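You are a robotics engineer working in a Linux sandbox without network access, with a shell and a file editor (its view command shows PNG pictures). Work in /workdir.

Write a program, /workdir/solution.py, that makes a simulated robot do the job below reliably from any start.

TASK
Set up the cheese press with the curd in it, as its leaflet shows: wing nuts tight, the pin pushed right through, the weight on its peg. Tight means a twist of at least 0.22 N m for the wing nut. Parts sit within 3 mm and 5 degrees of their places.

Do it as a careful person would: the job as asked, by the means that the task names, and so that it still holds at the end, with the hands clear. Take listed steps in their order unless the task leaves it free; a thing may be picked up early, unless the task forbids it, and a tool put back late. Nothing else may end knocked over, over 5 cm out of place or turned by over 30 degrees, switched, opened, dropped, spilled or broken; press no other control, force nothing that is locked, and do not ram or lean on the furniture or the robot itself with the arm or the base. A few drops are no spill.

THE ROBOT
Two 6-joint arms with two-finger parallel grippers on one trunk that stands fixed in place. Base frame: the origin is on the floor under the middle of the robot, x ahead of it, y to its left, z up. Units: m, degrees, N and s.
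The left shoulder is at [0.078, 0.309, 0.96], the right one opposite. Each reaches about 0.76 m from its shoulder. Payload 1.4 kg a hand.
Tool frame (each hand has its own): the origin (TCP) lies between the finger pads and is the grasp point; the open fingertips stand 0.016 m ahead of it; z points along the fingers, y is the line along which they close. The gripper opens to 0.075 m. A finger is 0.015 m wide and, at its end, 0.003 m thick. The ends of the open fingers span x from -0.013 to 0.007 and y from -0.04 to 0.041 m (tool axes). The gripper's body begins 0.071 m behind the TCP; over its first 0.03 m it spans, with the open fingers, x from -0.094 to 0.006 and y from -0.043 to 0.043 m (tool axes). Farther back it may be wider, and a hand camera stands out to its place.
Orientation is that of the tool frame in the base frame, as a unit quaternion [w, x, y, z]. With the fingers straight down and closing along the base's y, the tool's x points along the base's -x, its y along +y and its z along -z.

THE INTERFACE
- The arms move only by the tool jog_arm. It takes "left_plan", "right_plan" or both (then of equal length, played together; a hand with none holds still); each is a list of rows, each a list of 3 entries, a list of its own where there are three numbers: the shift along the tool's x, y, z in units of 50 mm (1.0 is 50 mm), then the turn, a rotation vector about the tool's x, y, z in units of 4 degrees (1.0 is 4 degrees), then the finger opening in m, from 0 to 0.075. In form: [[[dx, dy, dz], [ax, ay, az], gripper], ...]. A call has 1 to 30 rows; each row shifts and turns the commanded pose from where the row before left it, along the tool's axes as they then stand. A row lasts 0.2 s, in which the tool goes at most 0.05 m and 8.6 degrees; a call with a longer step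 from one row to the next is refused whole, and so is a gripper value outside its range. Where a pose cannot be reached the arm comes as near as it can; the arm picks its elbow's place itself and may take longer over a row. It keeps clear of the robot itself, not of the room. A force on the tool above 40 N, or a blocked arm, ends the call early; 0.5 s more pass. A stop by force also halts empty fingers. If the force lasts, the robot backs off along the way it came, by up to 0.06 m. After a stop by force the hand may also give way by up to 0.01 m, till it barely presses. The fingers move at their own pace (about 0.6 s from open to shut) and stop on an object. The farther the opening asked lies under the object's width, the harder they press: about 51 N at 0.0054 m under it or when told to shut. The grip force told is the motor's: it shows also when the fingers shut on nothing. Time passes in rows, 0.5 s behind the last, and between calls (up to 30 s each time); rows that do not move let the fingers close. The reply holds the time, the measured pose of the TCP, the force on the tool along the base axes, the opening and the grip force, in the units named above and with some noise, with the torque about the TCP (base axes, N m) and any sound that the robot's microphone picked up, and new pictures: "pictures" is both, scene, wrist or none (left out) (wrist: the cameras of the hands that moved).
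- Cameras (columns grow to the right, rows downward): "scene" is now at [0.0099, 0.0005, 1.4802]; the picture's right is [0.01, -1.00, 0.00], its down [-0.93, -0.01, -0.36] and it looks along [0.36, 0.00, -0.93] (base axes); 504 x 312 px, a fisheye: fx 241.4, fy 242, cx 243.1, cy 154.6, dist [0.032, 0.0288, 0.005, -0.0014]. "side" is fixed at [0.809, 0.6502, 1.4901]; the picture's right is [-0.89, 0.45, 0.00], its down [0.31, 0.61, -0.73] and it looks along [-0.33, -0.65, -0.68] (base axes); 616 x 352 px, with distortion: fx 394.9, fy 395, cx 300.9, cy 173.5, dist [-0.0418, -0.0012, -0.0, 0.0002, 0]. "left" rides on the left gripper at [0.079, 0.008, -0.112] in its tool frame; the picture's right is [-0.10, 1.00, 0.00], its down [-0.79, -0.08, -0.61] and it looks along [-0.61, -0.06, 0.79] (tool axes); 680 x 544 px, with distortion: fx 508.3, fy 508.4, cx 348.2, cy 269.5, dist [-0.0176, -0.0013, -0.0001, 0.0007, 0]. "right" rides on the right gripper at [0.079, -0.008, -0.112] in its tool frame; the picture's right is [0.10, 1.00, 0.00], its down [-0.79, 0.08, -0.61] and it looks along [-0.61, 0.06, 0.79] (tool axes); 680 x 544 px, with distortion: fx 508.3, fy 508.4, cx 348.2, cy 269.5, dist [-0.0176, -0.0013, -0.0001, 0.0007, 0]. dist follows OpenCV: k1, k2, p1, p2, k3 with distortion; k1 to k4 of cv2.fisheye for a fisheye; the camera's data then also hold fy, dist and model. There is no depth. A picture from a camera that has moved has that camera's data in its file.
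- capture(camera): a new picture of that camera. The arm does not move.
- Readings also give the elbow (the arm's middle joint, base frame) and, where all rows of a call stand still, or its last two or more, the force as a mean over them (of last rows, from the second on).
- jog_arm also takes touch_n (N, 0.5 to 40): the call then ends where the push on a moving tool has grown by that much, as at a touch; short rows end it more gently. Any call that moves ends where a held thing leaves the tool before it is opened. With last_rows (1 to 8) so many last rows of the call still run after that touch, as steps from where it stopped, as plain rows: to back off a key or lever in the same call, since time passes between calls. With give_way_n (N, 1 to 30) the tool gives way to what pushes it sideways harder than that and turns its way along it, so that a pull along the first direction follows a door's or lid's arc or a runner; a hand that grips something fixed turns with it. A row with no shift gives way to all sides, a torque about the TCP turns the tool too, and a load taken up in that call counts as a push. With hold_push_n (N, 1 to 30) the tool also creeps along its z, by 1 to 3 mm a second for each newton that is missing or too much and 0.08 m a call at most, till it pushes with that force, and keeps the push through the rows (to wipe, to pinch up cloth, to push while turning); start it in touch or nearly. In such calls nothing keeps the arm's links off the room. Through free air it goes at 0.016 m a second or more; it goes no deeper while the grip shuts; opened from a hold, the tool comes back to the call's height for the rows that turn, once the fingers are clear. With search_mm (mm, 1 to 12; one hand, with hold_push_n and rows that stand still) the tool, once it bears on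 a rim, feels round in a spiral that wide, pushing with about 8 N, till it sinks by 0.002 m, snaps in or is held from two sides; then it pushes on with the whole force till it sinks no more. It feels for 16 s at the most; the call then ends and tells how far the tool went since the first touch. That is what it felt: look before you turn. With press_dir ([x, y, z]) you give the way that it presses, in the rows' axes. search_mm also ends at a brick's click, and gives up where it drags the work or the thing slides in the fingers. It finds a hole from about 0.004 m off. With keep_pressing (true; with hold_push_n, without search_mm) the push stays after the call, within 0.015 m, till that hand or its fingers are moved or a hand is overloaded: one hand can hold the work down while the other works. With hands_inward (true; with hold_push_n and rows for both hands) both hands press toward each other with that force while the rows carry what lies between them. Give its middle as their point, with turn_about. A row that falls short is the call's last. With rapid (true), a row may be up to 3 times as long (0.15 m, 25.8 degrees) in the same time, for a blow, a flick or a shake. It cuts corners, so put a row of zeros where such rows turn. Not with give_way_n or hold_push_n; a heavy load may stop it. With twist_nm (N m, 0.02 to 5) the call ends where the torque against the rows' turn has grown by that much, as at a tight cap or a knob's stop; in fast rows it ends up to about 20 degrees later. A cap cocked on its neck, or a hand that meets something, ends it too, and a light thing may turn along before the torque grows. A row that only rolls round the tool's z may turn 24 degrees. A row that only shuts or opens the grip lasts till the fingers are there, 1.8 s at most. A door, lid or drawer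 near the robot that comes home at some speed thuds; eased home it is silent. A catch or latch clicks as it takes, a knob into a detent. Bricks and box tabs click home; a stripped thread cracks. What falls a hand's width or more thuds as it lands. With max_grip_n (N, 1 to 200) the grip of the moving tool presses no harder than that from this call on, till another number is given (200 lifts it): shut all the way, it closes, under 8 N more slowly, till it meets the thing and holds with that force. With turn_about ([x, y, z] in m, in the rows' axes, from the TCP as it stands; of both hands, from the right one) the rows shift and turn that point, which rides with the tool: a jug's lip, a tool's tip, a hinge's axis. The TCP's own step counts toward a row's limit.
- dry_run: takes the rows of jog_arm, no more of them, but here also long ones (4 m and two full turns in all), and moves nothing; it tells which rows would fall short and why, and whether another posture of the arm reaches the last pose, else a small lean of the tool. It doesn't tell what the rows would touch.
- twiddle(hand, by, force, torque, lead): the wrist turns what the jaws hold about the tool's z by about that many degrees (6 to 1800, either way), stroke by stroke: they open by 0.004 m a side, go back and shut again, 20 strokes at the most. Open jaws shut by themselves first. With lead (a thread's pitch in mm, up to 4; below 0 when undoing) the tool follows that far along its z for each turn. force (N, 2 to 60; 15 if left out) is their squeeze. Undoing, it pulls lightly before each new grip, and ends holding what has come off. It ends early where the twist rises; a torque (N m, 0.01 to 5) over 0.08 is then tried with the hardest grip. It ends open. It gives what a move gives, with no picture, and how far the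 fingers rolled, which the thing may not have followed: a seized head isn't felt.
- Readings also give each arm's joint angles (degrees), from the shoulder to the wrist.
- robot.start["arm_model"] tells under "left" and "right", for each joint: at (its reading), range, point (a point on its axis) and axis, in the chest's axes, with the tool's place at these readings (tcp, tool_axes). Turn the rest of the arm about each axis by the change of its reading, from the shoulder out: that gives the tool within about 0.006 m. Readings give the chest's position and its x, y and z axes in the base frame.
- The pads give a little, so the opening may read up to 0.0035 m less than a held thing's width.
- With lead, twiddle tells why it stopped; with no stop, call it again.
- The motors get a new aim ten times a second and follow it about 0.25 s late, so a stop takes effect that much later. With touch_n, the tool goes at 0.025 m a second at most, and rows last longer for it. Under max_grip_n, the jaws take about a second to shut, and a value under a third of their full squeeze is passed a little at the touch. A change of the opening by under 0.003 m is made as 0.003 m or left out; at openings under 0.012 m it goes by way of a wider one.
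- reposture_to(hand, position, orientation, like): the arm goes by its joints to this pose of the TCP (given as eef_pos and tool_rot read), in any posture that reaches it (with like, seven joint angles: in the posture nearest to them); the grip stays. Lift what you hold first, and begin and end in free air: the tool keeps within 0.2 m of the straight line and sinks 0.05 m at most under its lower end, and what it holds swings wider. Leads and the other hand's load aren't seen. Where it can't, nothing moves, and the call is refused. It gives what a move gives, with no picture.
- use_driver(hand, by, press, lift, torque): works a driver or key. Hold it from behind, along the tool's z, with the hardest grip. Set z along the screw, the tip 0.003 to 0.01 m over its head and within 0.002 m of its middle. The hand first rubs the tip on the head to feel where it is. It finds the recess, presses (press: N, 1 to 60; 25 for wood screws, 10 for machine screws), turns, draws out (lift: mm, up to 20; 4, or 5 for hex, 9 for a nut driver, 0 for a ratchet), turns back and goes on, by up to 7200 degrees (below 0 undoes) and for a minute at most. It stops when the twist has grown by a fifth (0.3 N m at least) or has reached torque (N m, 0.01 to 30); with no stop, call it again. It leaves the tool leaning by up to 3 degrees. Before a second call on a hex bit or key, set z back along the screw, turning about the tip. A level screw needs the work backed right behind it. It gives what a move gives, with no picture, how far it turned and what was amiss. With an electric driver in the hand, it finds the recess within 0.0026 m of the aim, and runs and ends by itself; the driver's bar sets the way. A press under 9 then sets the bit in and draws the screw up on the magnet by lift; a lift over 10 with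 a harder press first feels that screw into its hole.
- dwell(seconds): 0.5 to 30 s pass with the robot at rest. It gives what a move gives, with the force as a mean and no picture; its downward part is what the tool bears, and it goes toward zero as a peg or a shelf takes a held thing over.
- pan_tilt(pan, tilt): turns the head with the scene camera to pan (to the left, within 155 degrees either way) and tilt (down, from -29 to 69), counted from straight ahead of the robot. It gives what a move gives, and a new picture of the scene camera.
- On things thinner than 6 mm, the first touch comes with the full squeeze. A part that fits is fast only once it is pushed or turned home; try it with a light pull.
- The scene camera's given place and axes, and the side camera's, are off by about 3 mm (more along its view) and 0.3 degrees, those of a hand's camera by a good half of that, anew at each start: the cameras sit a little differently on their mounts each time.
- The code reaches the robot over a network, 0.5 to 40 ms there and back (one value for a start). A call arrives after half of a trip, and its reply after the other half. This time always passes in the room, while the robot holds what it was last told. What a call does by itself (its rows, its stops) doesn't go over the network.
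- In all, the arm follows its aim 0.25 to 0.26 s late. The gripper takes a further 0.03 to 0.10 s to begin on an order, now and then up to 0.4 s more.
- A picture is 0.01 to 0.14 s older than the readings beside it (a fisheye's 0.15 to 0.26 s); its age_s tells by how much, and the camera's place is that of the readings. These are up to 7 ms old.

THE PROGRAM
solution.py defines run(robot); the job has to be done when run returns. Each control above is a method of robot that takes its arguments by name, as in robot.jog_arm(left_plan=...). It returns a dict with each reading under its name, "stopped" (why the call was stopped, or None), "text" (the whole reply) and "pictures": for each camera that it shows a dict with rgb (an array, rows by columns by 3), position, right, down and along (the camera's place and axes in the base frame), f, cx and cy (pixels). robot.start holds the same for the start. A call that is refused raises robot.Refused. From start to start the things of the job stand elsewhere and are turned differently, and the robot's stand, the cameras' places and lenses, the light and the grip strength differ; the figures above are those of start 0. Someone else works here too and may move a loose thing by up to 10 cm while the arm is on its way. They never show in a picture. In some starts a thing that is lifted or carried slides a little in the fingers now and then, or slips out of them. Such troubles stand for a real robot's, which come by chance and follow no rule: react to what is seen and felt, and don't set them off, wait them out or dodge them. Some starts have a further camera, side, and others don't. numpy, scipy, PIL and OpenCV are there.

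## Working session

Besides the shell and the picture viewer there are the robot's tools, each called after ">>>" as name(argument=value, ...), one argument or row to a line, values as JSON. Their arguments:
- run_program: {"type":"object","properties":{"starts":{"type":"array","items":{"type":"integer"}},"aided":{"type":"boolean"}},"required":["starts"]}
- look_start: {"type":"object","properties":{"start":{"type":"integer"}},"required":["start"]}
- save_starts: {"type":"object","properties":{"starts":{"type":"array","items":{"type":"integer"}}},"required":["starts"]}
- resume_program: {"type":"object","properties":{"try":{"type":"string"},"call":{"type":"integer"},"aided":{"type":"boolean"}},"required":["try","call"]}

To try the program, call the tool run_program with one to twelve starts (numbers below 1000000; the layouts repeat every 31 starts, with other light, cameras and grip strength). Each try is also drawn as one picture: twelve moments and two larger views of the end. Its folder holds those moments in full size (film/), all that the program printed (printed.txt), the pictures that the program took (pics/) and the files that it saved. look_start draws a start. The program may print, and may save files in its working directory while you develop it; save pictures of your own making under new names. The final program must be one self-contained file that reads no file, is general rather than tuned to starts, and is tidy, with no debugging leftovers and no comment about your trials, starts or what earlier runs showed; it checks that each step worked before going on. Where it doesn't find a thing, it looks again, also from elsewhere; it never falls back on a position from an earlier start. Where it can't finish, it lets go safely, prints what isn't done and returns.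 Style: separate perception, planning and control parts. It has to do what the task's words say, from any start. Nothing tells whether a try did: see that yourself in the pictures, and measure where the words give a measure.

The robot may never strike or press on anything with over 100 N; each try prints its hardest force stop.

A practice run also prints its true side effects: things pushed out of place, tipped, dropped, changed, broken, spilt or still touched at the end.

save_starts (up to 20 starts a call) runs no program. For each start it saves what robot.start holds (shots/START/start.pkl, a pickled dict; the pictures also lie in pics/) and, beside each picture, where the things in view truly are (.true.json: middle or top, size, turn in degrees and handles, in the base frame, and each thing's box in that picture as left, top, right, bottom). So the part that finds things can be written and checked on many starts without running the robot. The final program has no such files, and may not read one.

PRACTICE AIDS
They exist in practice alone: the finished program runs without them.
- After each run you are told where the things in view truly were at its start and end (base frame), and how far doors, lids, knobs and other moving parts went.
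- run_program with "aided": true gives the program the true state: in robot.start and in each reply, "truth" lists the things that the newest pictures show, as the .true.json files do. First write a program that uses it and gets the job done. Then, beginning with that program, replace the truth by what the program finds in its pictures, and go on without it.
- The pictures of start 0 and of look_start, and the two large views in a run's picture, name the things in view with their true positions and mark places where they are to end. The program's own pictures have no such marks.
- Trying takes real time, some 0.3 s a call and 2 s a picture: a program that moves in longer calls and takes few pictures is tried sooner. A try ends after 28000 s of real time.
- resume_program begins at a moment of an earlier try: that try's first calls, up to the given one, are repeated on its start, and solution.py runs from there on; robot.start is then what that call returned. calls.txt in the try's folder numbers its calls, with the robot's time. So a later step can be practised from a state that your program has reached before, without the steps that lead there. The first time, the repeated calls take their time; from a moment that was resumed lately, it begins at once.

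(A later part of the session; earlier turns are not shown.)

```bash
cd /workdir; export OMP_NUM_THREADS=1 OPENBLAS_NUM_THREADS=1; sleep 100; tail -22 tmp/o2.txt | cut -c1-200
cat > dev/x_t.py <<'E'
_move = Hands.move
def _m(self, arm, joints, close=()):
    try: _move(self, arm, joints, close)
    except Trouble:
        import traceback
        pr = hand_probes(max(arm.gap, arm.opening), self.scene.held(arm.hand)); sp = self.space(arm, close=[*close, *self.nearby(arm, pr)])
        _print('NOWAY', [f.name for f in traceback.extract_stack()[-6:-1]], arm.hand, 'gap', arm.gap, arm.opening, 'partner', self.partner(arm).joints() / DEG)
        for q in (arm.joints(), joints):
            T = arm.chain.tool(q)
            near = min(((t.shape.distance(carry(inverse(t.pose(self.rig.postures())) @ T, pr)).min() / MM, t.kind) for t in self.scene.things if t.parent != arm.hand))
            _print('   ', q / DEG, 'room', sp.room(q[None], pr) / MM, 'dist', sp.distance(carry(T, pr)).min() / MM, 'rod', sp.rod_room(T[None]) / MM, 'arm', sp.arm_room(q[None]) / MM, near)
        raise
Hands.move = _m
def run(robot):
    job, label, extra = begin(robot); steps = job.steps(); Job.TRIES = 1; job.mishaps = 5
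    job.recover(); job.attempt(*steps[job.done])
E
./build.sh dev/harness.py dev/x_t.py; LAY="5 9 11 19 20" tmp/two.sh dev/dry.py /workdir/tmp/j/base_start@/fail.pkl | cut -c1-260
```

```text
plan nut right pinch 3 cost 17.8 tilt 30 -> stage
plan lever right pinch 17 cost 11.3 tilt 36 -> stage
plan pin right pinch 2 cost 14.1 tilt 0 -> stage
level right pinch 1 cost 0.6 with gap 0.6
--- 26: t 1254 cpu 64 done 13
plan lever right pinch 16 cost 10.3 tilt 25 -> stage
level left pinch 25 cost 3.1 with gap 3.1
--- 27: t 1361 cpu 22 done 13
plan nut right pinch 7 cost 12.5 tilt 1 -> stage
!! While fitting the lever: no hand can take the lever.
!! While fitting the lever: no hand can take the lever.
!! While fitting the lever: no hand can take the lever.
--- 28: t 1071 cpu 91 done 10
plan dish left pinch 2 cost 9.4 tilt 19 -> stage
!! While fitting the lever: no hand can take the lever.
!! While fitting the lever: no hand can take the lever.
!! While fitting the lever: no hand can take the lever.
--- 29: t 1273 cpu 89 done 10
plan lever right pinch 16 cost 10.5 tilt 31 -> stage
plan pin right pinch 3 cost 16.1 tilt 0 -> stage
level left pinch 1 cost 1.3 with gap 1.4
--- 30: t 1333 cpu 28 done 13
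plan pin right pinch 2 cost 17.5 tilt 15 -> stage
level right pinch 1 cost 0.7 with gap 0.7
--- 5: t 1314 cpu 15 done 12
NOWAY ['fetch', 'pick', 'reach_for', 'g', 'reach_for'] left gap 0.075 0.0366 partner [-22.   4.  98.  75.  90.   0.]
    [  10.7   27.9  109.8   35.7   44.8 -103.8] room [40.] dist 40.0 rod [462.6] arm [205.1] (np.float64(43.93526200454779), 'holder')
    [  41.4   38.9   94.3   47.1   89.5 -105.2] room [-1.6] dist -1.5541987042767547 rod [74.6] arm [184.8] (np.float64(-1.5541987042767684), 'bridge')
!! While fitting the pin: the left arm finds no free way.
--- 9: t 1216 cpu 3 done 11
NOWAY ['fetch', 'pick', 'reach_for', 'g', 'reach_for'] left gap 0.075 0.0286 partner [-22.   4.  98.  75.  90.   0.]
    [-22.   4.  98.  75.  90.   0.] room [40.] dist 40.0 rod [543.8] arm [379.3] (np.float64(119.30259329326827), 'bridge')
    [ 50.3  54.6  67.   29.6  81.6 -13.6] room [1.9] dist 1.8716829162458486 rod [57.6] arm [164.7] (np.float64(1.871682916245793), 'lever')
!! While fitting the pin: the left arm finds no free way.
--- 11: t 1552 cpu 4 done 11
NOWAY ['fetch', 'pick', 'reach_for', 'g', 'reach_for'] left gap 0.075 0.0286 partner [-22.   4.  98.  75.  90.  -0.]
    [-22.   4.  98.  75.  90.  -0.] room [40.] dist 40.0 rod [761.1] arm [379.4] (np.float64(189.438108470591), 'bridge')
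    [ 47.6  61.2  62.1  18.4  63.9 -28.3] room [27.] dist 26.99700304754604 rod [56.2] arm [163.1] (np.float64(26.99700304754604), 'bridge')
!! While fitting the pin: the left arm finds no free way.
--- 19: t 1411 cpu 14 done 11
NOWAY ['fetch', 'pick', 'reach_for', 'g', 'reach_for'] right gap 0.075 0.04 partner [-22.   4.  98.  75.  90.  -0.]
    [-22.   4.  98.  75.  90.   0.] room [40.] dist 40.0 rod [734.9] arm [221.8] (np.float64(185.61121601133576), 'nut')
    [ 47.5  61.9  64.9  -5.2 104.8   9.5] room [6.5] dist 6.501889080641754 rod [41.1] arm [113.3] (np.float64(6.501889080641754), 'pillar')
!! While fitting the plunger: the right arm finds no free way.
--- 20: t 940 cpu 3 done 9
```

```bash
cd /workdir; cat src/10_parts.py | cut -c1-200; cat tmp/t6.py; cat dev/ed.py
```

```text
# ---- The parts. Sizes in millimetres; z is up as a part sits in the press. ----

TABLE_TOP = 0.74
DECK = 28
PRESS_AXIS = -36
ROD_SPAN = 88
RODS = (PRESS_AXIS - ROD_SPAN, PRESS_AXIS + ROD_SPAN)
ROD_TOP = 155
FEET = grid(both(130), both(48), [0])
STUDS = grid(both(38.9), both(38.9)) + (PRESS_AXIS, 0)
PIVOT = (-35, 50.4)
LEVER_HOLE = (-103, 11)
LEVER_PEG = 97
BRIDGE_TOP = DECK + 92 + 16
THREAD = 7
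PITCH = 1.25


def wing(side):
    outline = ((7, 2.8), (10.4, 2.8), (18.2, 13.3), (16.7, 17.8), (11.4, 17.1), (7, 10))
    return Hull([(side * x, y, z) for x, z in outline for y in both(1.7)], "brass", soft=1)


SHAPES = {
    "board": Shape([box(both(160), both(130), (0, 10), "green", soft=2)], step=10),
    "holder": Shape([box(both(14), both(14), (0, 16), "pale")], [Tube(15, 0, 16)], step=3),
    "base": Shape([box(both(150), both(65), (4, DECK), "pale", soft=2)]
                  + [Tube(8, DECK, ROD_TOP, at=(x, 0, 0), soft=1) for x in RODS]
                  + [Ball(8.2, (x, y, DECK + 2.8)) for x, y in STUDS], step=5,
                  marks=[((x, y, DECK + 4), "red") for x, y in STUDS] + [((x, 0, ROD_TOP - 5), "grey") for x in RODS]),
    "dish": Shape([Tube(100, 0, 18, "grey", bore=95), Tube(95, 0, 4, "grey"), Tube(73, 4, 8, "grey", bore=69)],
                  step=6),
    "mould": Shape([Tube(67, 0, 52, "grey", bore=59.8), Tube(60, 0, 3, "grey")], step=5),
    "curd": Shape([Tube(54, 0, 40, "grey", soft=3)]),
    "follower": Shape([Tube(58, 0, 12, "red", soft=0.8), Tube(28, 12, 26, "red", soft=0.8)]),
    "pillar": Shape([Tube(25.7, 0, 92, "red", bore=9.2)], step=3),
    "bridge": Shape([box(both(104), both(19), (0, 16), "pale")]
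                    + [box((PIVOT[0] - 11, PIVOT[0] + 11), (7.6 * s, 15.5 * s), (16, 61), "pale") for s in (1, -1)],
                    [Tube(d, 0, 16, at=(x, 0, 0)) for x, d in ((-ROD_SPAN, 9), (0, 14.8), (ROD_SPAN, 9))]
                    + [Tube(6.4, *ends, at=(PIVOT[0], 0, PIVOT[1]), axis=Y) for ends in ((-15.5, -7.6), (7.6, 15.5))]),
    "nut": Shape([Tube(16.9, 0, 11, "brass", bore=8.4), wing(1), wing(-1)], step=2),
    "plunger": Shape([Tube(13.8, 0, 45, "grey"), Tube(22, 45, 54.8, "grey"), Tube(16, 54.8, 58, "grey")], step=2.5,
                     shiny=True),
    "lever": Shape([box(both(115), both(7), (0, 22), "red"), Tube(8, 22, 38, at=(LEVER_PEG, 0, 0))],
                   [Tube(6.4, -7, 7, at=(LEVER_HOLE[0], 0, LEVER_HOLE[1]), axis=Y)],
                   marks=[((LEVER_PEG, 0, 37), "grey")]),
    "pin": Shape([Hull([(9.3 * np.cos(a), 9.3 * np.sin(a), z) for a in np.arange(6) * 60 * DEG for z in (0, 18)],
                       "brass", 0.6), Tube(6, -37, 0, "brass", soft=1)], step=2.5),
    "weight": Shape([Tube(44, 0, 28, "dark", bore=9.2, soft=0.8)], step=3),
}

LEAFLET = Hull([(x, y, z) for x, z in ((-3, 0), (80, 280), (220, 0)) for y in both(230)])

COUNTS = {"base": 1, "dish": 1, "mould": 1, "curd": 1, "lever": 1, "bridge": 1, "follower": 1, "pillar": 2,
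          "weight": 1, "pin": 1, "nut": 2, "holder": 1, "plunger": 1}
FLAT = ("board", "base", "holder")
ROUND = ("dish", "mould", "curd", "follower", "pillar", "plunger", "weight")
EITHER_END = ("curd", "pillar", "weight")

# The ways in which a part can lie, the usual one first: its own direction that then points down.
RESTS = {"dish": [-Z, Z], "mould": [-Z, X, Z], "curd": [-Z, X], "follower": [-Z, Z, X + Z], "pillar": [-Z, X],
         "bridge": [-Z, Y, -Y], "nut": [-Z, Y, Y - Z, Z], "plunger": [-Z, X - 0.08 * Z, Z], "lever": [-Z, Y, -Y],
         "pin": [Y, Z], "weight": [-Z, X], "board": [-Z], "base": [-Z], "holder": [-Z]}


def squashed_curd(width):
    """The curd's shape between fingers that close along its y."""
    rim = Tube(54, 0, 40).spokes(27, 6) * [27.5, np.clip(width / 2 / MM, 20, 27), 0]
    return Shape([Hull(np.vstack([rim + Z * 2, rim + Z * 40]), "grey", 3)])


def symmetries(kind):
    """The turns that leave a part looking the same."""
    count = 24 if kind in ROUND else {"pin": 6, "holder": 4, "nut": 2, "board": 2}.get(kind, 1)
    turns = turn(Z * np.linspace(0, 2 * np.pi, count, endpoint=False)[:, None])
    return np.vstack([turns, turns @ turn(X * np.pi, SHAPES[kind].middle)]) if kind in EITHER_END else turns


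def resting(kind, down):
    """The part's pose with that direction down, its middle over the origin and its foot at height nought."""
    shape = SHAPES[kind]
    pose = turn(align(down, -Z) if down[2] < 1 or down[0] else X * np.pi) @ shift(-shape.middle)
    return shift(-Z * carry(pose, shape.corners)[:, 2].min()) @ pose


# ---- The hand, in its tool frame. ----

WIDE_OPEN = 0.075
FINGERTIP = 0.016


def finger(side):
    """A finger whose pad lies in the plane y = 0."""
    cuts = ((16, -3, 0, 2.5), (-14, -31, 0.5, 6.5), (-58, -80, 2.5, 24.6))
    rings = [grid((back, 7.5), (side * inner, side * outer), [z]) for z, back, inner, outer in cuts]
    return Shape([Hull(np.vstack(pair)) for pair in zip(rings, rings[1:])], step=5)


FINGERS = {side: finger(side) for side in (1, -1)}
PALM = Shape([box((-95, 7), both(43), (-86, -58)), Tube(58, -185, -86, at=(-44, 0, 0)),
              box((-15, 70), both(12), (-116, -104)), box((61, 97), both(26), (-128, -91))], step=8)
HAND_BALLS = MM * np.array([(0, 0, 0, 22), (-20, 0, -35, 42), *grid((-72, -18), both(20), [-72], [36]),
                            (-44, 0, -115, 38), (-44, 0, -160, 38), (30, 0, -110, 22), (79, 0, -110, 36)])


def hand_bodies(tool, gap):
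    return [(PALM, tool)] + [(FINGERS[side], tool @ shift(Y * side * gap / 2)) for side in FINGERS]


def tool_axes(yaw, pitch, lean=0):
    """Fingers down, then leaned to the left, swung ahead by pitch and turned about the vertical."""
    yaw, pitch, lean = (np.asarray(angle, float)[..., None] for angle in (yaw, pitch, lean))
    return rotation(yaw * Z) @ rotation(-pitch * Y) @ rotation(lean * X) @ np.diag([-1.0, 1, -1])

import sys; sys.path[:0] = ['/workdir/dev', '/workdir/tmp']
from pair import *
import sv
for arg in sys.argv[1:]:
    s, kind = arg.split(':'); s = int(s)
    job, _, _ = undump(f'/workdir/tmp/j/base_start{s}/fail.pkl'); sc = job.scene; post = job.hands.parked(); seat = next(x for x in job.seats if not x.thing)
    goal = goal_of(seat, sc.all(seat.host)[0].pose())
    print(s, [(x['centre'], x['yaw'], x['tilt']) for x in sv.truth(s) if sv.KIND[x['name']] == kind])
    for t in sc.all(kind):
        P = t.pose(); print(s, kind, t.middle() / MM, 'radial', norm(t.middle()[:2] - [(.06, .3), (.06, -.3)]).min() // MM, 'up in part', P[2, :3].round(2).tolist(), 'x', P[:3, 0].round(2).tolist(), 'near', [(o.kind, int(d / MM)) for o in sc.things if o is not t and (d := o.shape.distance(carry(inverse(o.pose()) @ P, t.shape.points)).min()) < 0.06])
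        M = Mover(sc, post, t); st = M.staging(); out = []
        for i, p in enumerate(PINCHES[kind]):
            rows = p.clear_of(SHAPES[kind])
            for h in HANDS:
                c = pick_costs(Space(sc, h, post, [t], sc.things), P @ M.turns, p.takes[rows], p.opening).min(axis=1, initial=np.inf)
                if c.min(initial=np.inf) < np.inf: out.append(f'{i}{h[0]} {c.min():.0f}/{(c + M.placing(h, p, st, rows)).min():.0f}')
        print('    ', *out, sep=' | ')
def sub(path, old, new, count=1):
    path = '/workdir/' + (path if '/' in path else 'src/' + path)
    import glob
    path, = glob.glob(path + '*') if not path.endswith('.py') else [path]
    s = open(path).read()
    assert old in s, (path, old)
    open(path, 'w').write(s.replace(old, new, count))
def cut(path, first, last, new):
    """replace from the start of `first` up to (not including) `last`"""
    import glob
    path = '/workdir/' + (path if '/' in path else 'src/' + path)
    path, = glob.glob(path + '*') if not path.endswith('.py') else [path]
    s = open(path).read(); i = s.index(first); j = s.index(last, i) if last else len(s)
    open(path, 'w').write(s[:i] + new + s[j:])
```

```bash
cd /workdir; cat src/26_scene.py; ls shots | head -50 | tr '\n' ' '; cat tmp/t4.py
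```

```text
class Scene:
    """What is known of the table and of the things on it."""

    def __init__(self, limbs):
        self.limbs, self.things, self.wood = limbs, [], {}
        self.rng, self.table = np.random.default_rng(0), Table()
        self.unseen_height = 0

    def all(self, kind):
        return [thing for thing in self.things if thing.kind == kind]

    def held(self, hand):
        return next((thing for thing in self.things if thing.parent == hand), None)

    def loose(self):
        """The things that lie about: not in a hand and not in the press."""
        return [thing for thing in self.things if thing.parent is None and thing.kind != "base"]

    def press(self):
        return [thing for thing in self.things if isinstance(thing.parent, Thing) or thing.kind == "base"]

    def on_base(self):
        """The loose parts that lie on the base or lean on it."""
        base, = self.all("base")
        deck = box(both(148), both(63), (DECK - 2, ROD_TOP))
        return [thing for thing in self.loose() if thing.kind not in FLAT
                and deck.distance(carry(inverse(base.pose()) @ thing.pose(), thing.shape.points)).min() < 0]

    def ground(self, places):
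        """The height of the table, or of the board or the base on it."""
        heights = np.full(len(places), TABLE_TOP)
        for thing in self.all("board") + self.all("base"):
            slab = thing.shape.solids[0]
            under = slab.distance(carry(inverse(thing.pose()), np.c_[places, heights * 0 + TABLE_TOP + 0.007])) < 0
            heights[under] = TABLE_TOP + slab.corners[:, 2].max()
        return heights

    def room_distance(self, points, nearer=1):
        """How far the points are from the wall, the leaflets and, so many times over, the table."""
        top = nearer * (points[..., 2] - TABLE_TOP - self.unseen_height)
        top = np.maximum(top, self.table.near - 0.01 - points[..., 0])
        gaps = np.minimum(top, points[..., 1] - self.table.right)
        for pose in self.table.leaflets:
            gaps = np.minimum(gaps, LEAFLET.distance(carry(inverse(pose), points)))
        return gaps

    def cells(self, step):
        """Places on the table in front of the leaflets."""
        table = self.table
        places = grid(np.arange(table.near - 0.01, 0.82, step), np.arange(table.right + 0.005, table.left, step))
        behind = [carry(inverse(pose), np.c_[places, np.zeros(len(places))]) for pose in table.leaflets]
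        return places[np.all([(p[:, 0] < -0.005) | (np.abs(p[:, 1]) > 0.23) for p in behind], axis=0)]

    def sheets(self, views, whole=False, without=None):
        """What the views show of the table top, or all that they show."""
        for camera in {view.camera.parent for view in views} - set(self.wood):
            self.wood[camera] = wood_tint([view for view in views if view.camera.parent == camera])
        floor = None if whole else np.pad(self.cells(0.005), ((0, 0), (0, 1)), constant_values=TABLE_TOP)
        sheets = [Sheet(view, self.wood[view.camera.parent], floor) for view in views]
        for sheet, thing in itertools.product(sheets, self.things):
            if thing.kind != "board" and thing is not without:
                sheet.explain(thing)
        return sheets

    def learn_table(self, view):
        """From the head's picture: the table and its two boards."""
        sheet, = self.sheets([view], whole=True)
        self.table.learn(sheet, self.rng)
        self.things = []
        search = Search(self, [sheet], self.cells(Search.CELL))
        for _ in range(2):
            board, fit = search.find("board")
            if fit < 0.3:
                raise Trouble("the boards are not to be seen")
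            self.things.append(board)
            sheet.explain(board)

    def learn_things(self, head_view, views):
        """From the hands' pictures: how the arms truly stand, and where the parts are."""
        for limb in self.limbs.values():
            own = self.sheets([view for view in views if view.camera is limb.camera], whole=True)
            calibrate(limb, own, self.things, self.rng)
            self.tie([sheet.view for sheet in own], [], (12, 8))
        self.tie(views + [head_view], self.things, (6, 4))
        for kinds, shown, least in ((["base"], views + [head_view], 0.3), (COUNTS, views, 0.5), (COUNTS, views, 0.3)):
            self.search(shown, kinds, least)
            self.tie(views + [head_view], self.things, (5, 3))

    def review(self, views):
        """Forgets the loose parts that the views do not bear out, and looks for all that is missing."""
        self.follow(views, [], reaches=(8, 5))
        self.tie(views, self.loose() + self.all("base"), (6, 4, 3))
        self.things = [thing for thing in self.things
                       if thing not in self.loose() or thing.kind == "board" or self.fit(thing, views) > 0.3]
        self.search(views, COUNTS, 0.3)
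        for thing in self.loose():
            thing.recentre()

    def search(self, views, kinds, poorest):
        """Adds what is still missing of these kinds, as far as it shows; the clear finds come first."""
        sheets = self.sheets(views)
        search = Search(self, sheets, self.cells(Search.CELL))
        for least in (0.5, poorest):
            for kind in kinds:
                while len(self.all(kind)) < COUNTS[kind]:
                    thing, fit = search.find(kind)
                    if fit < least:
                        break
                    self.things.append(thing)
                    for sheet in sheets:
                        sheet.explain(thing)

    def tie(self, views, free, reaches):
        """Fits the arms' errors, and the places of the free things, to many views at once."""
        hands = {view.camera.parent for view in views} & set(HANDS)
        errors = [error for hand in sorted(hands) for error in self.limbs[hand].errors()]
        errors += [view.postures[view.camera.parent].error if view.camera.parent else view.camera.error
                   for view in views]
        adjust(views, self.things, errors + [thing.error for thing in free], self.things, reaches)

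    def follow(self, views, free, seen=None, reaches=(8, 4, 3)):
        """Fits the free things, and the arms as they stood, to pictures from close by."""
        postures = [view.postures[frame.parent] for view in views for frame in (view.camera, *free)
                    if frame.parent in HANDS]
        adjust(views, seen or self.things, [frame.error for frame in dict.fromkeys(postures + free)], self.things,
               reaches)

    def catch(self, thing, views, seen=None):
        """Fits a thing that may be too far off its guess for its edges alone; tells how well it fits."""
        def score(steps, _):
            poses = thing.stepped(steps)
            return sum(sheet.scores(thing.shape, camera @ poses)[0] for sheet, camera in zip(sheets, cameras))

        def fit_from(guess):
            thing.assume(guess, spread, thing.parent, thing.pivot)
            self.follow(views, [thing], seen, (8, 4, 3))
            return self.fit(thing, views)

        first, spread = thing.local(), thing.error.spread
        found = [(fit_from(first) + 0.03, first)]
        if found[0][0] < 0.6:
            sheets = self.sheets(views, True, thing)
            cameras = [inverse(view.pose()) @ thing.pose(view.postures) @ inverse(thing.local()) for view in views]
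            for width in (1, 1.7, 2.5):
                thing.guess = first
                guess = thing.stepped(climb(score, width * spread, self.rng, 6, 160))
                found.append((fit_from(guess), guess))
        return fit_from(max(found, key=lambda entry: entry[0])[1])

    def fit(self, thing, views):
        """The share of the thing's edges that the views bear out."""
        return support(matches_of(views, [thing], self.things, 3))

    def confirm(self, thing, views):
        """Whether a part sits in the press as is assumed; if it sits otherwise, it counts as loose again."""
        self.follow(views, [*self.all("base"), thing], self.press())
        seated, fit = (thing.local(), thing.error.spread, thing.parent, thing.pivot), self.fit(thing, views)
        middle, axis = thing.middle(), thing.pose()[:3, 2]
        thing.assume(thing.local(), spread_of([2, 2, 4], 3), thing.parent)
        better = self.catch(thing, views, self.press()) > max(fit + 0.2, 0.5)
        if better and (norm(thing.middle() - middle) > 0.0035 or angle_between(thing.pose()[:3, 2], axis) > 5 * DEG):
            thing.assume(thing.pose(), LOCATED)
            return False
        thing.assume(*seated)
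        return True

    def locate(self, thing, views, radius):
        """Looks for a thing within a radius of where it was; False if it is not there."""
        self.things.remove(thing)
        self.follow(views, [])
        cells = self.cells(Search.CELL)
        search = Search(self, self.sheets(views), cells[norm(cells - thing.middle()[:2]) < radius])
        found, fit = max(search.best_of(thing.kind, [thing.pose()]), search.find(thing.kind), key=lambda f: f[1])
        self.things.append(thing)
        if fit > 0.4:
            thing.assume(found.pose(), found.error.spread / 2)
            self.follow(views, [thing], reaches=(4, 3))
            thing.assume(thing.pose(), LEVEL if thing.kind in FLAT else LOCATED)
        return fit > 0.4
0 1 10 11 12 13 14 15 16 17 18 19 2 20 21 22 23 24 25 26 27 28 29 3 30 4 5 6 7 8 9 import sys; sys.path[:0] = ['/workdir/dev', '/workdir/tmp']
from pair import *
cases = [(0, 'mould', 1), (26, 'mould', 1), (7, 'nut', 7), (9, 'nut', 7), (8, 'lever', 10), (21, 'lever', 10), (28, 'lever', 10), (12, 'pin', 11), (16, 'plunger', 9), (29, 'dish', 0)]
tiles = []
for s, kind, n in cases:
    job = assembled(s, n); sc = job.scene; img = np.full((330, 600, 3), 255, np.uint8)
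    def px(p): return np.c_[300 - p[:, 1] * 460, 330 - (p[:, 0] - 0.2) * 460].astype(np.int32)
    for P in sc.table.leaflets: cv2.fillConvexPoly(img, cv2.convexHull(px(carry(P, LEAFLET.corners))), (200, 200, 200))
    for t in sc.things:
        for so in t.shape.solids: cv2.polylines(img, [cv2.convexHull(px(carry(t.pose(), so.corners)))], True, (0, 0, 255) if t.kind == kind else (0, 0, 0))
    cv2.polylines(img, [px(np.array([[0.9, sc.table.right], [sc.table.near, sc.table.right], [sc.table.near, sc.table.left]]))], False, (255, 0, 0)); cv2.putText(img, f'{s} {kind}', (5, 20), 0, 0.6, (0, 0, 0)); tiles.append(img)
    for t in sc.all(kind): print(s, kind, t.middle() / MM, 'radial', norm(t.middle()[:2] - [(.06, .3), (.06, -.3)]).min() // MM, 'up in part', t.pose()[2, :3].round(2).tolist(), 'x', t.pose()[:3, 0].round(2).tolist(), 'z', t.pose()[:3, 2].round(2).tolist(), 'room', sc.room_distance(t.middle()[None] + Z * 0.1, 10) // MM)
cv2.imwrite('tmp/a.png', np.vstack([np.hstack(tiles[i:i + 2]) for i in range(0, 10, 2)]))
```

```bash
cd /workdir; export OMP_NUM_THREADS=1 OPENBLAS_NUM_THREADS=1; cat > tmp/e.py <<'E'
import sys; sys.path.insert(0, '/workdir/dev')
from ed import *
sub('50', '''    def route(self, first, last, probes, margins=(0.018, 0.007)):
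        """Postures to pass on the shortest free way between two, or None."""
        stops = np.array([first, last, *self.retreats(first), *self.retreats(last)])
''', '''    def detours(self, joints, probes):
        """Free postures scattered round one."""
        found = joints + self.scene.rng.normal(0, np.linspace(0.02, 0.14, 150)[:, None], (150, 6)) / self.TRAVEL
        found = found[self.chain.spare(found) > 2 * DEG]
        return at_most(found[self.room(found, probes) > 0.015], 14)[0]

    def route(self, first, last, probes, margins=(0.018, 0.007), detours=()):
        """Postures to pass on the shortest free way between two, or None."""
        stops = np.array([first, last, *self.retreats(first), *self.retreats(last), *detours])
''')
sub('80', '''        probes = hand_probes(max(arm.gap, arm.opening), self.scene.held(arm.hand))
        stops = self.space(arm, close=[*close, *self.nearby(arm, probes)]).route(arm.joints(), joints, probes)
        if stops is None:
            raise Trouble(f"the {arm.hand} arm finds no free way")
        self.rig.travel(arm, stops)
''', '''        probes, ends, detours = hand_probes(arm.opening or arm.gap, self.scene.held(arm.hand)), (arm.joints(), joints), []
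        space = self.space(arm, close=[*close, *self.nearby(arm, probes)])
        for _ in range(3):
            if stops := space.route(*ends, probes, detours=detours):
                return self.rig.travel(arm, stops)
            detours = [stop for end in ends for stop in space.detours(end, probes)]
        raise Trouble(f"the {arm.hand} arm finds no free way")
''')
sub('26', '''        self.limbs, self.things, self.wood = limbs, [], {}
''', '''        self.limbs, self.things, self.wood, self.failed_takes = limbs, [], {}, []
''')
sub('52', '''    """A table by take and by pose of the part."""
    tools = poses @ takes[:, None]
    return tool_costs(space, np.stack([tools, tools @ shift(-Z * BACK), shift(Z * BACK) @ tools], axis=2), opening)
''', '''    """A table by take and by pose of the part; a take like one that has failed costs more."""
    tools = poses @ takes[:, None]
    costs = tool_costs(space, np.stack([tools, tools @ shift(-Z * BACK), shift(Z * BACK) @ tools], axis=2), opening)
    for failed in space.scene.failed_takes:
        costs += 3 * (norm((tools - failed)[..., :3, 3]) < 0.015) * (norm(norm((tools - failed)[..., :3, :3])) < 0.5)
    return costs
''')
cut('80', '''    def pick(self, thing, take):''', '''    def let_go(self, arm):''', '''    def pick(self, thing, take):
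        """Takes a thing and lifts it; False if it is no longer where it was."""
        arm = self.arms[take.hand]
        self.scene.failed_takes.append(thing.pose() @ take.take)
        there = self.reach_for(arm, thing, take)
        if there:
            tool = arm.tool()
            self.rig.grip(arm, 0, SQUEEZE.get(thing.kind, 25))
            take.attach(thing, tool, arm.gap)
            arm.burden = BURDEN.get(thing.kind, 0)
            self.rig.advance(arm, Z * BACK, 0.008)
            if not self.holds(arm):
                raise Trouble(f"the {thing.kind} is not in the hand as it should be")
        self.scene.failed_takes.pop()
        return there

''')
E
python tmp/e.py; grep -n "def at_most" -A6 src/*.py; sed -i 's/^    job.seats = fresh; _S/    job.scene.__dict__.setdefault("failed_takes", []); job.seats = fresh; _S/' dev/harness.py; sed -i 's/^            job.seats = fresh$/            job.seats = fresh; job.scene.__dict__.setdefault("failed_takes", [])/' dev/dry.py
./build.sh dev/harness.py dev/x_t.py; LAY="9 11 19 20" tmp/two.sh dev/dry.py /workdir/tmp/j/base_start@/fail.pkl | cut -c1-260; sed -i 's/sc = job.scene; post/sc = job.scene; sc.failed_takes = []; post/' tmp/t6.py; python tmp/t6.py 21:lever 28:lever 29:lever
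```

```text
src/24_search.py:14:def at_most(rows, count):
src/24_search.py-15-    """Every so many of the rows, and for how many each stands."""
src/24_search.py-16-    picked = np.linspace(0, len(rows) - 1, min(count, len(rows))).astype(int)
src/24_search.py-17-    return rows[picked], len(rows) / max(len(picked), 1)
src/24_search.py-18-
src/24_search.py-19-
src/24_search.py-20-def likeness(stuff):
level right pinch 2 cost 2.9 with gap 3.6
--- 9: t 1291 cpu 2 done 12
level right pinch 1 cost 1.2 with gap 1.2
--- 11: t 1644 cpu 8 done 12
level right pinch 0 cost 1.1 with gap 1.1
--- 19: t 1487 cpu 18 done 12
--- 20: t 966 cpu 5 done 10
21 [([0.632, -0.255, 0.747], -97.0, 90)]
21 lever [ 631.15 -255.58  746.97] radial 572.0 up in part [-0.0, -1.0, 0.0] x [-0.11, -0.99, -0.0] near [('board', 15)]
     | 39r 4/inf | 40r 4/inf
28 [([0.692, -0.302, 0.747], 89.0, 90)]
28 lever [ 693.28 -299.6   746.99] radial 633.0 up in part [0.0, 1.0, 0.0] x [0.02, 1.0, 0.0] near [('board', 2)]
    
29 [([0.729, -0.277, 0.764], 84.0, 17)]
29 lever [ 727.89 -278.01  761.21] radial 668.0 up in part [-0.04, 0.3, 0.95] x [0.12, 0.99, -0.04] near [('board', -1)]
     | 39r 2/inf | 40r 2/inf
```

```bash
cd /workdir; export OMP_NUM_THREADS=1 OPENBLAS_NUM_THREADS=1; ./build.sh dev/harness.py dev/x_run.py; LAY="4 15" tmp/two.sh dev/dry.py | cut -c1-200; df -h /workdir | tail -1; du -sh runs
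```

```text
plan pin right pinch 5 cost 15.4 tilt 0 -> stage
level right pinch 0 cost 1.0 with gap 1.0
--- 4: t 1375 cpu 47 done 13
plan pin right pinch 2 cost 15.6 tilt 1 -> stage
level right pinch 0 cost 1.2 with gap 1.2
--- 15: t 1267 cpu 32 done 13
/dev/vda        252G  3.0G   79G   4% /
1.4G	runs
```

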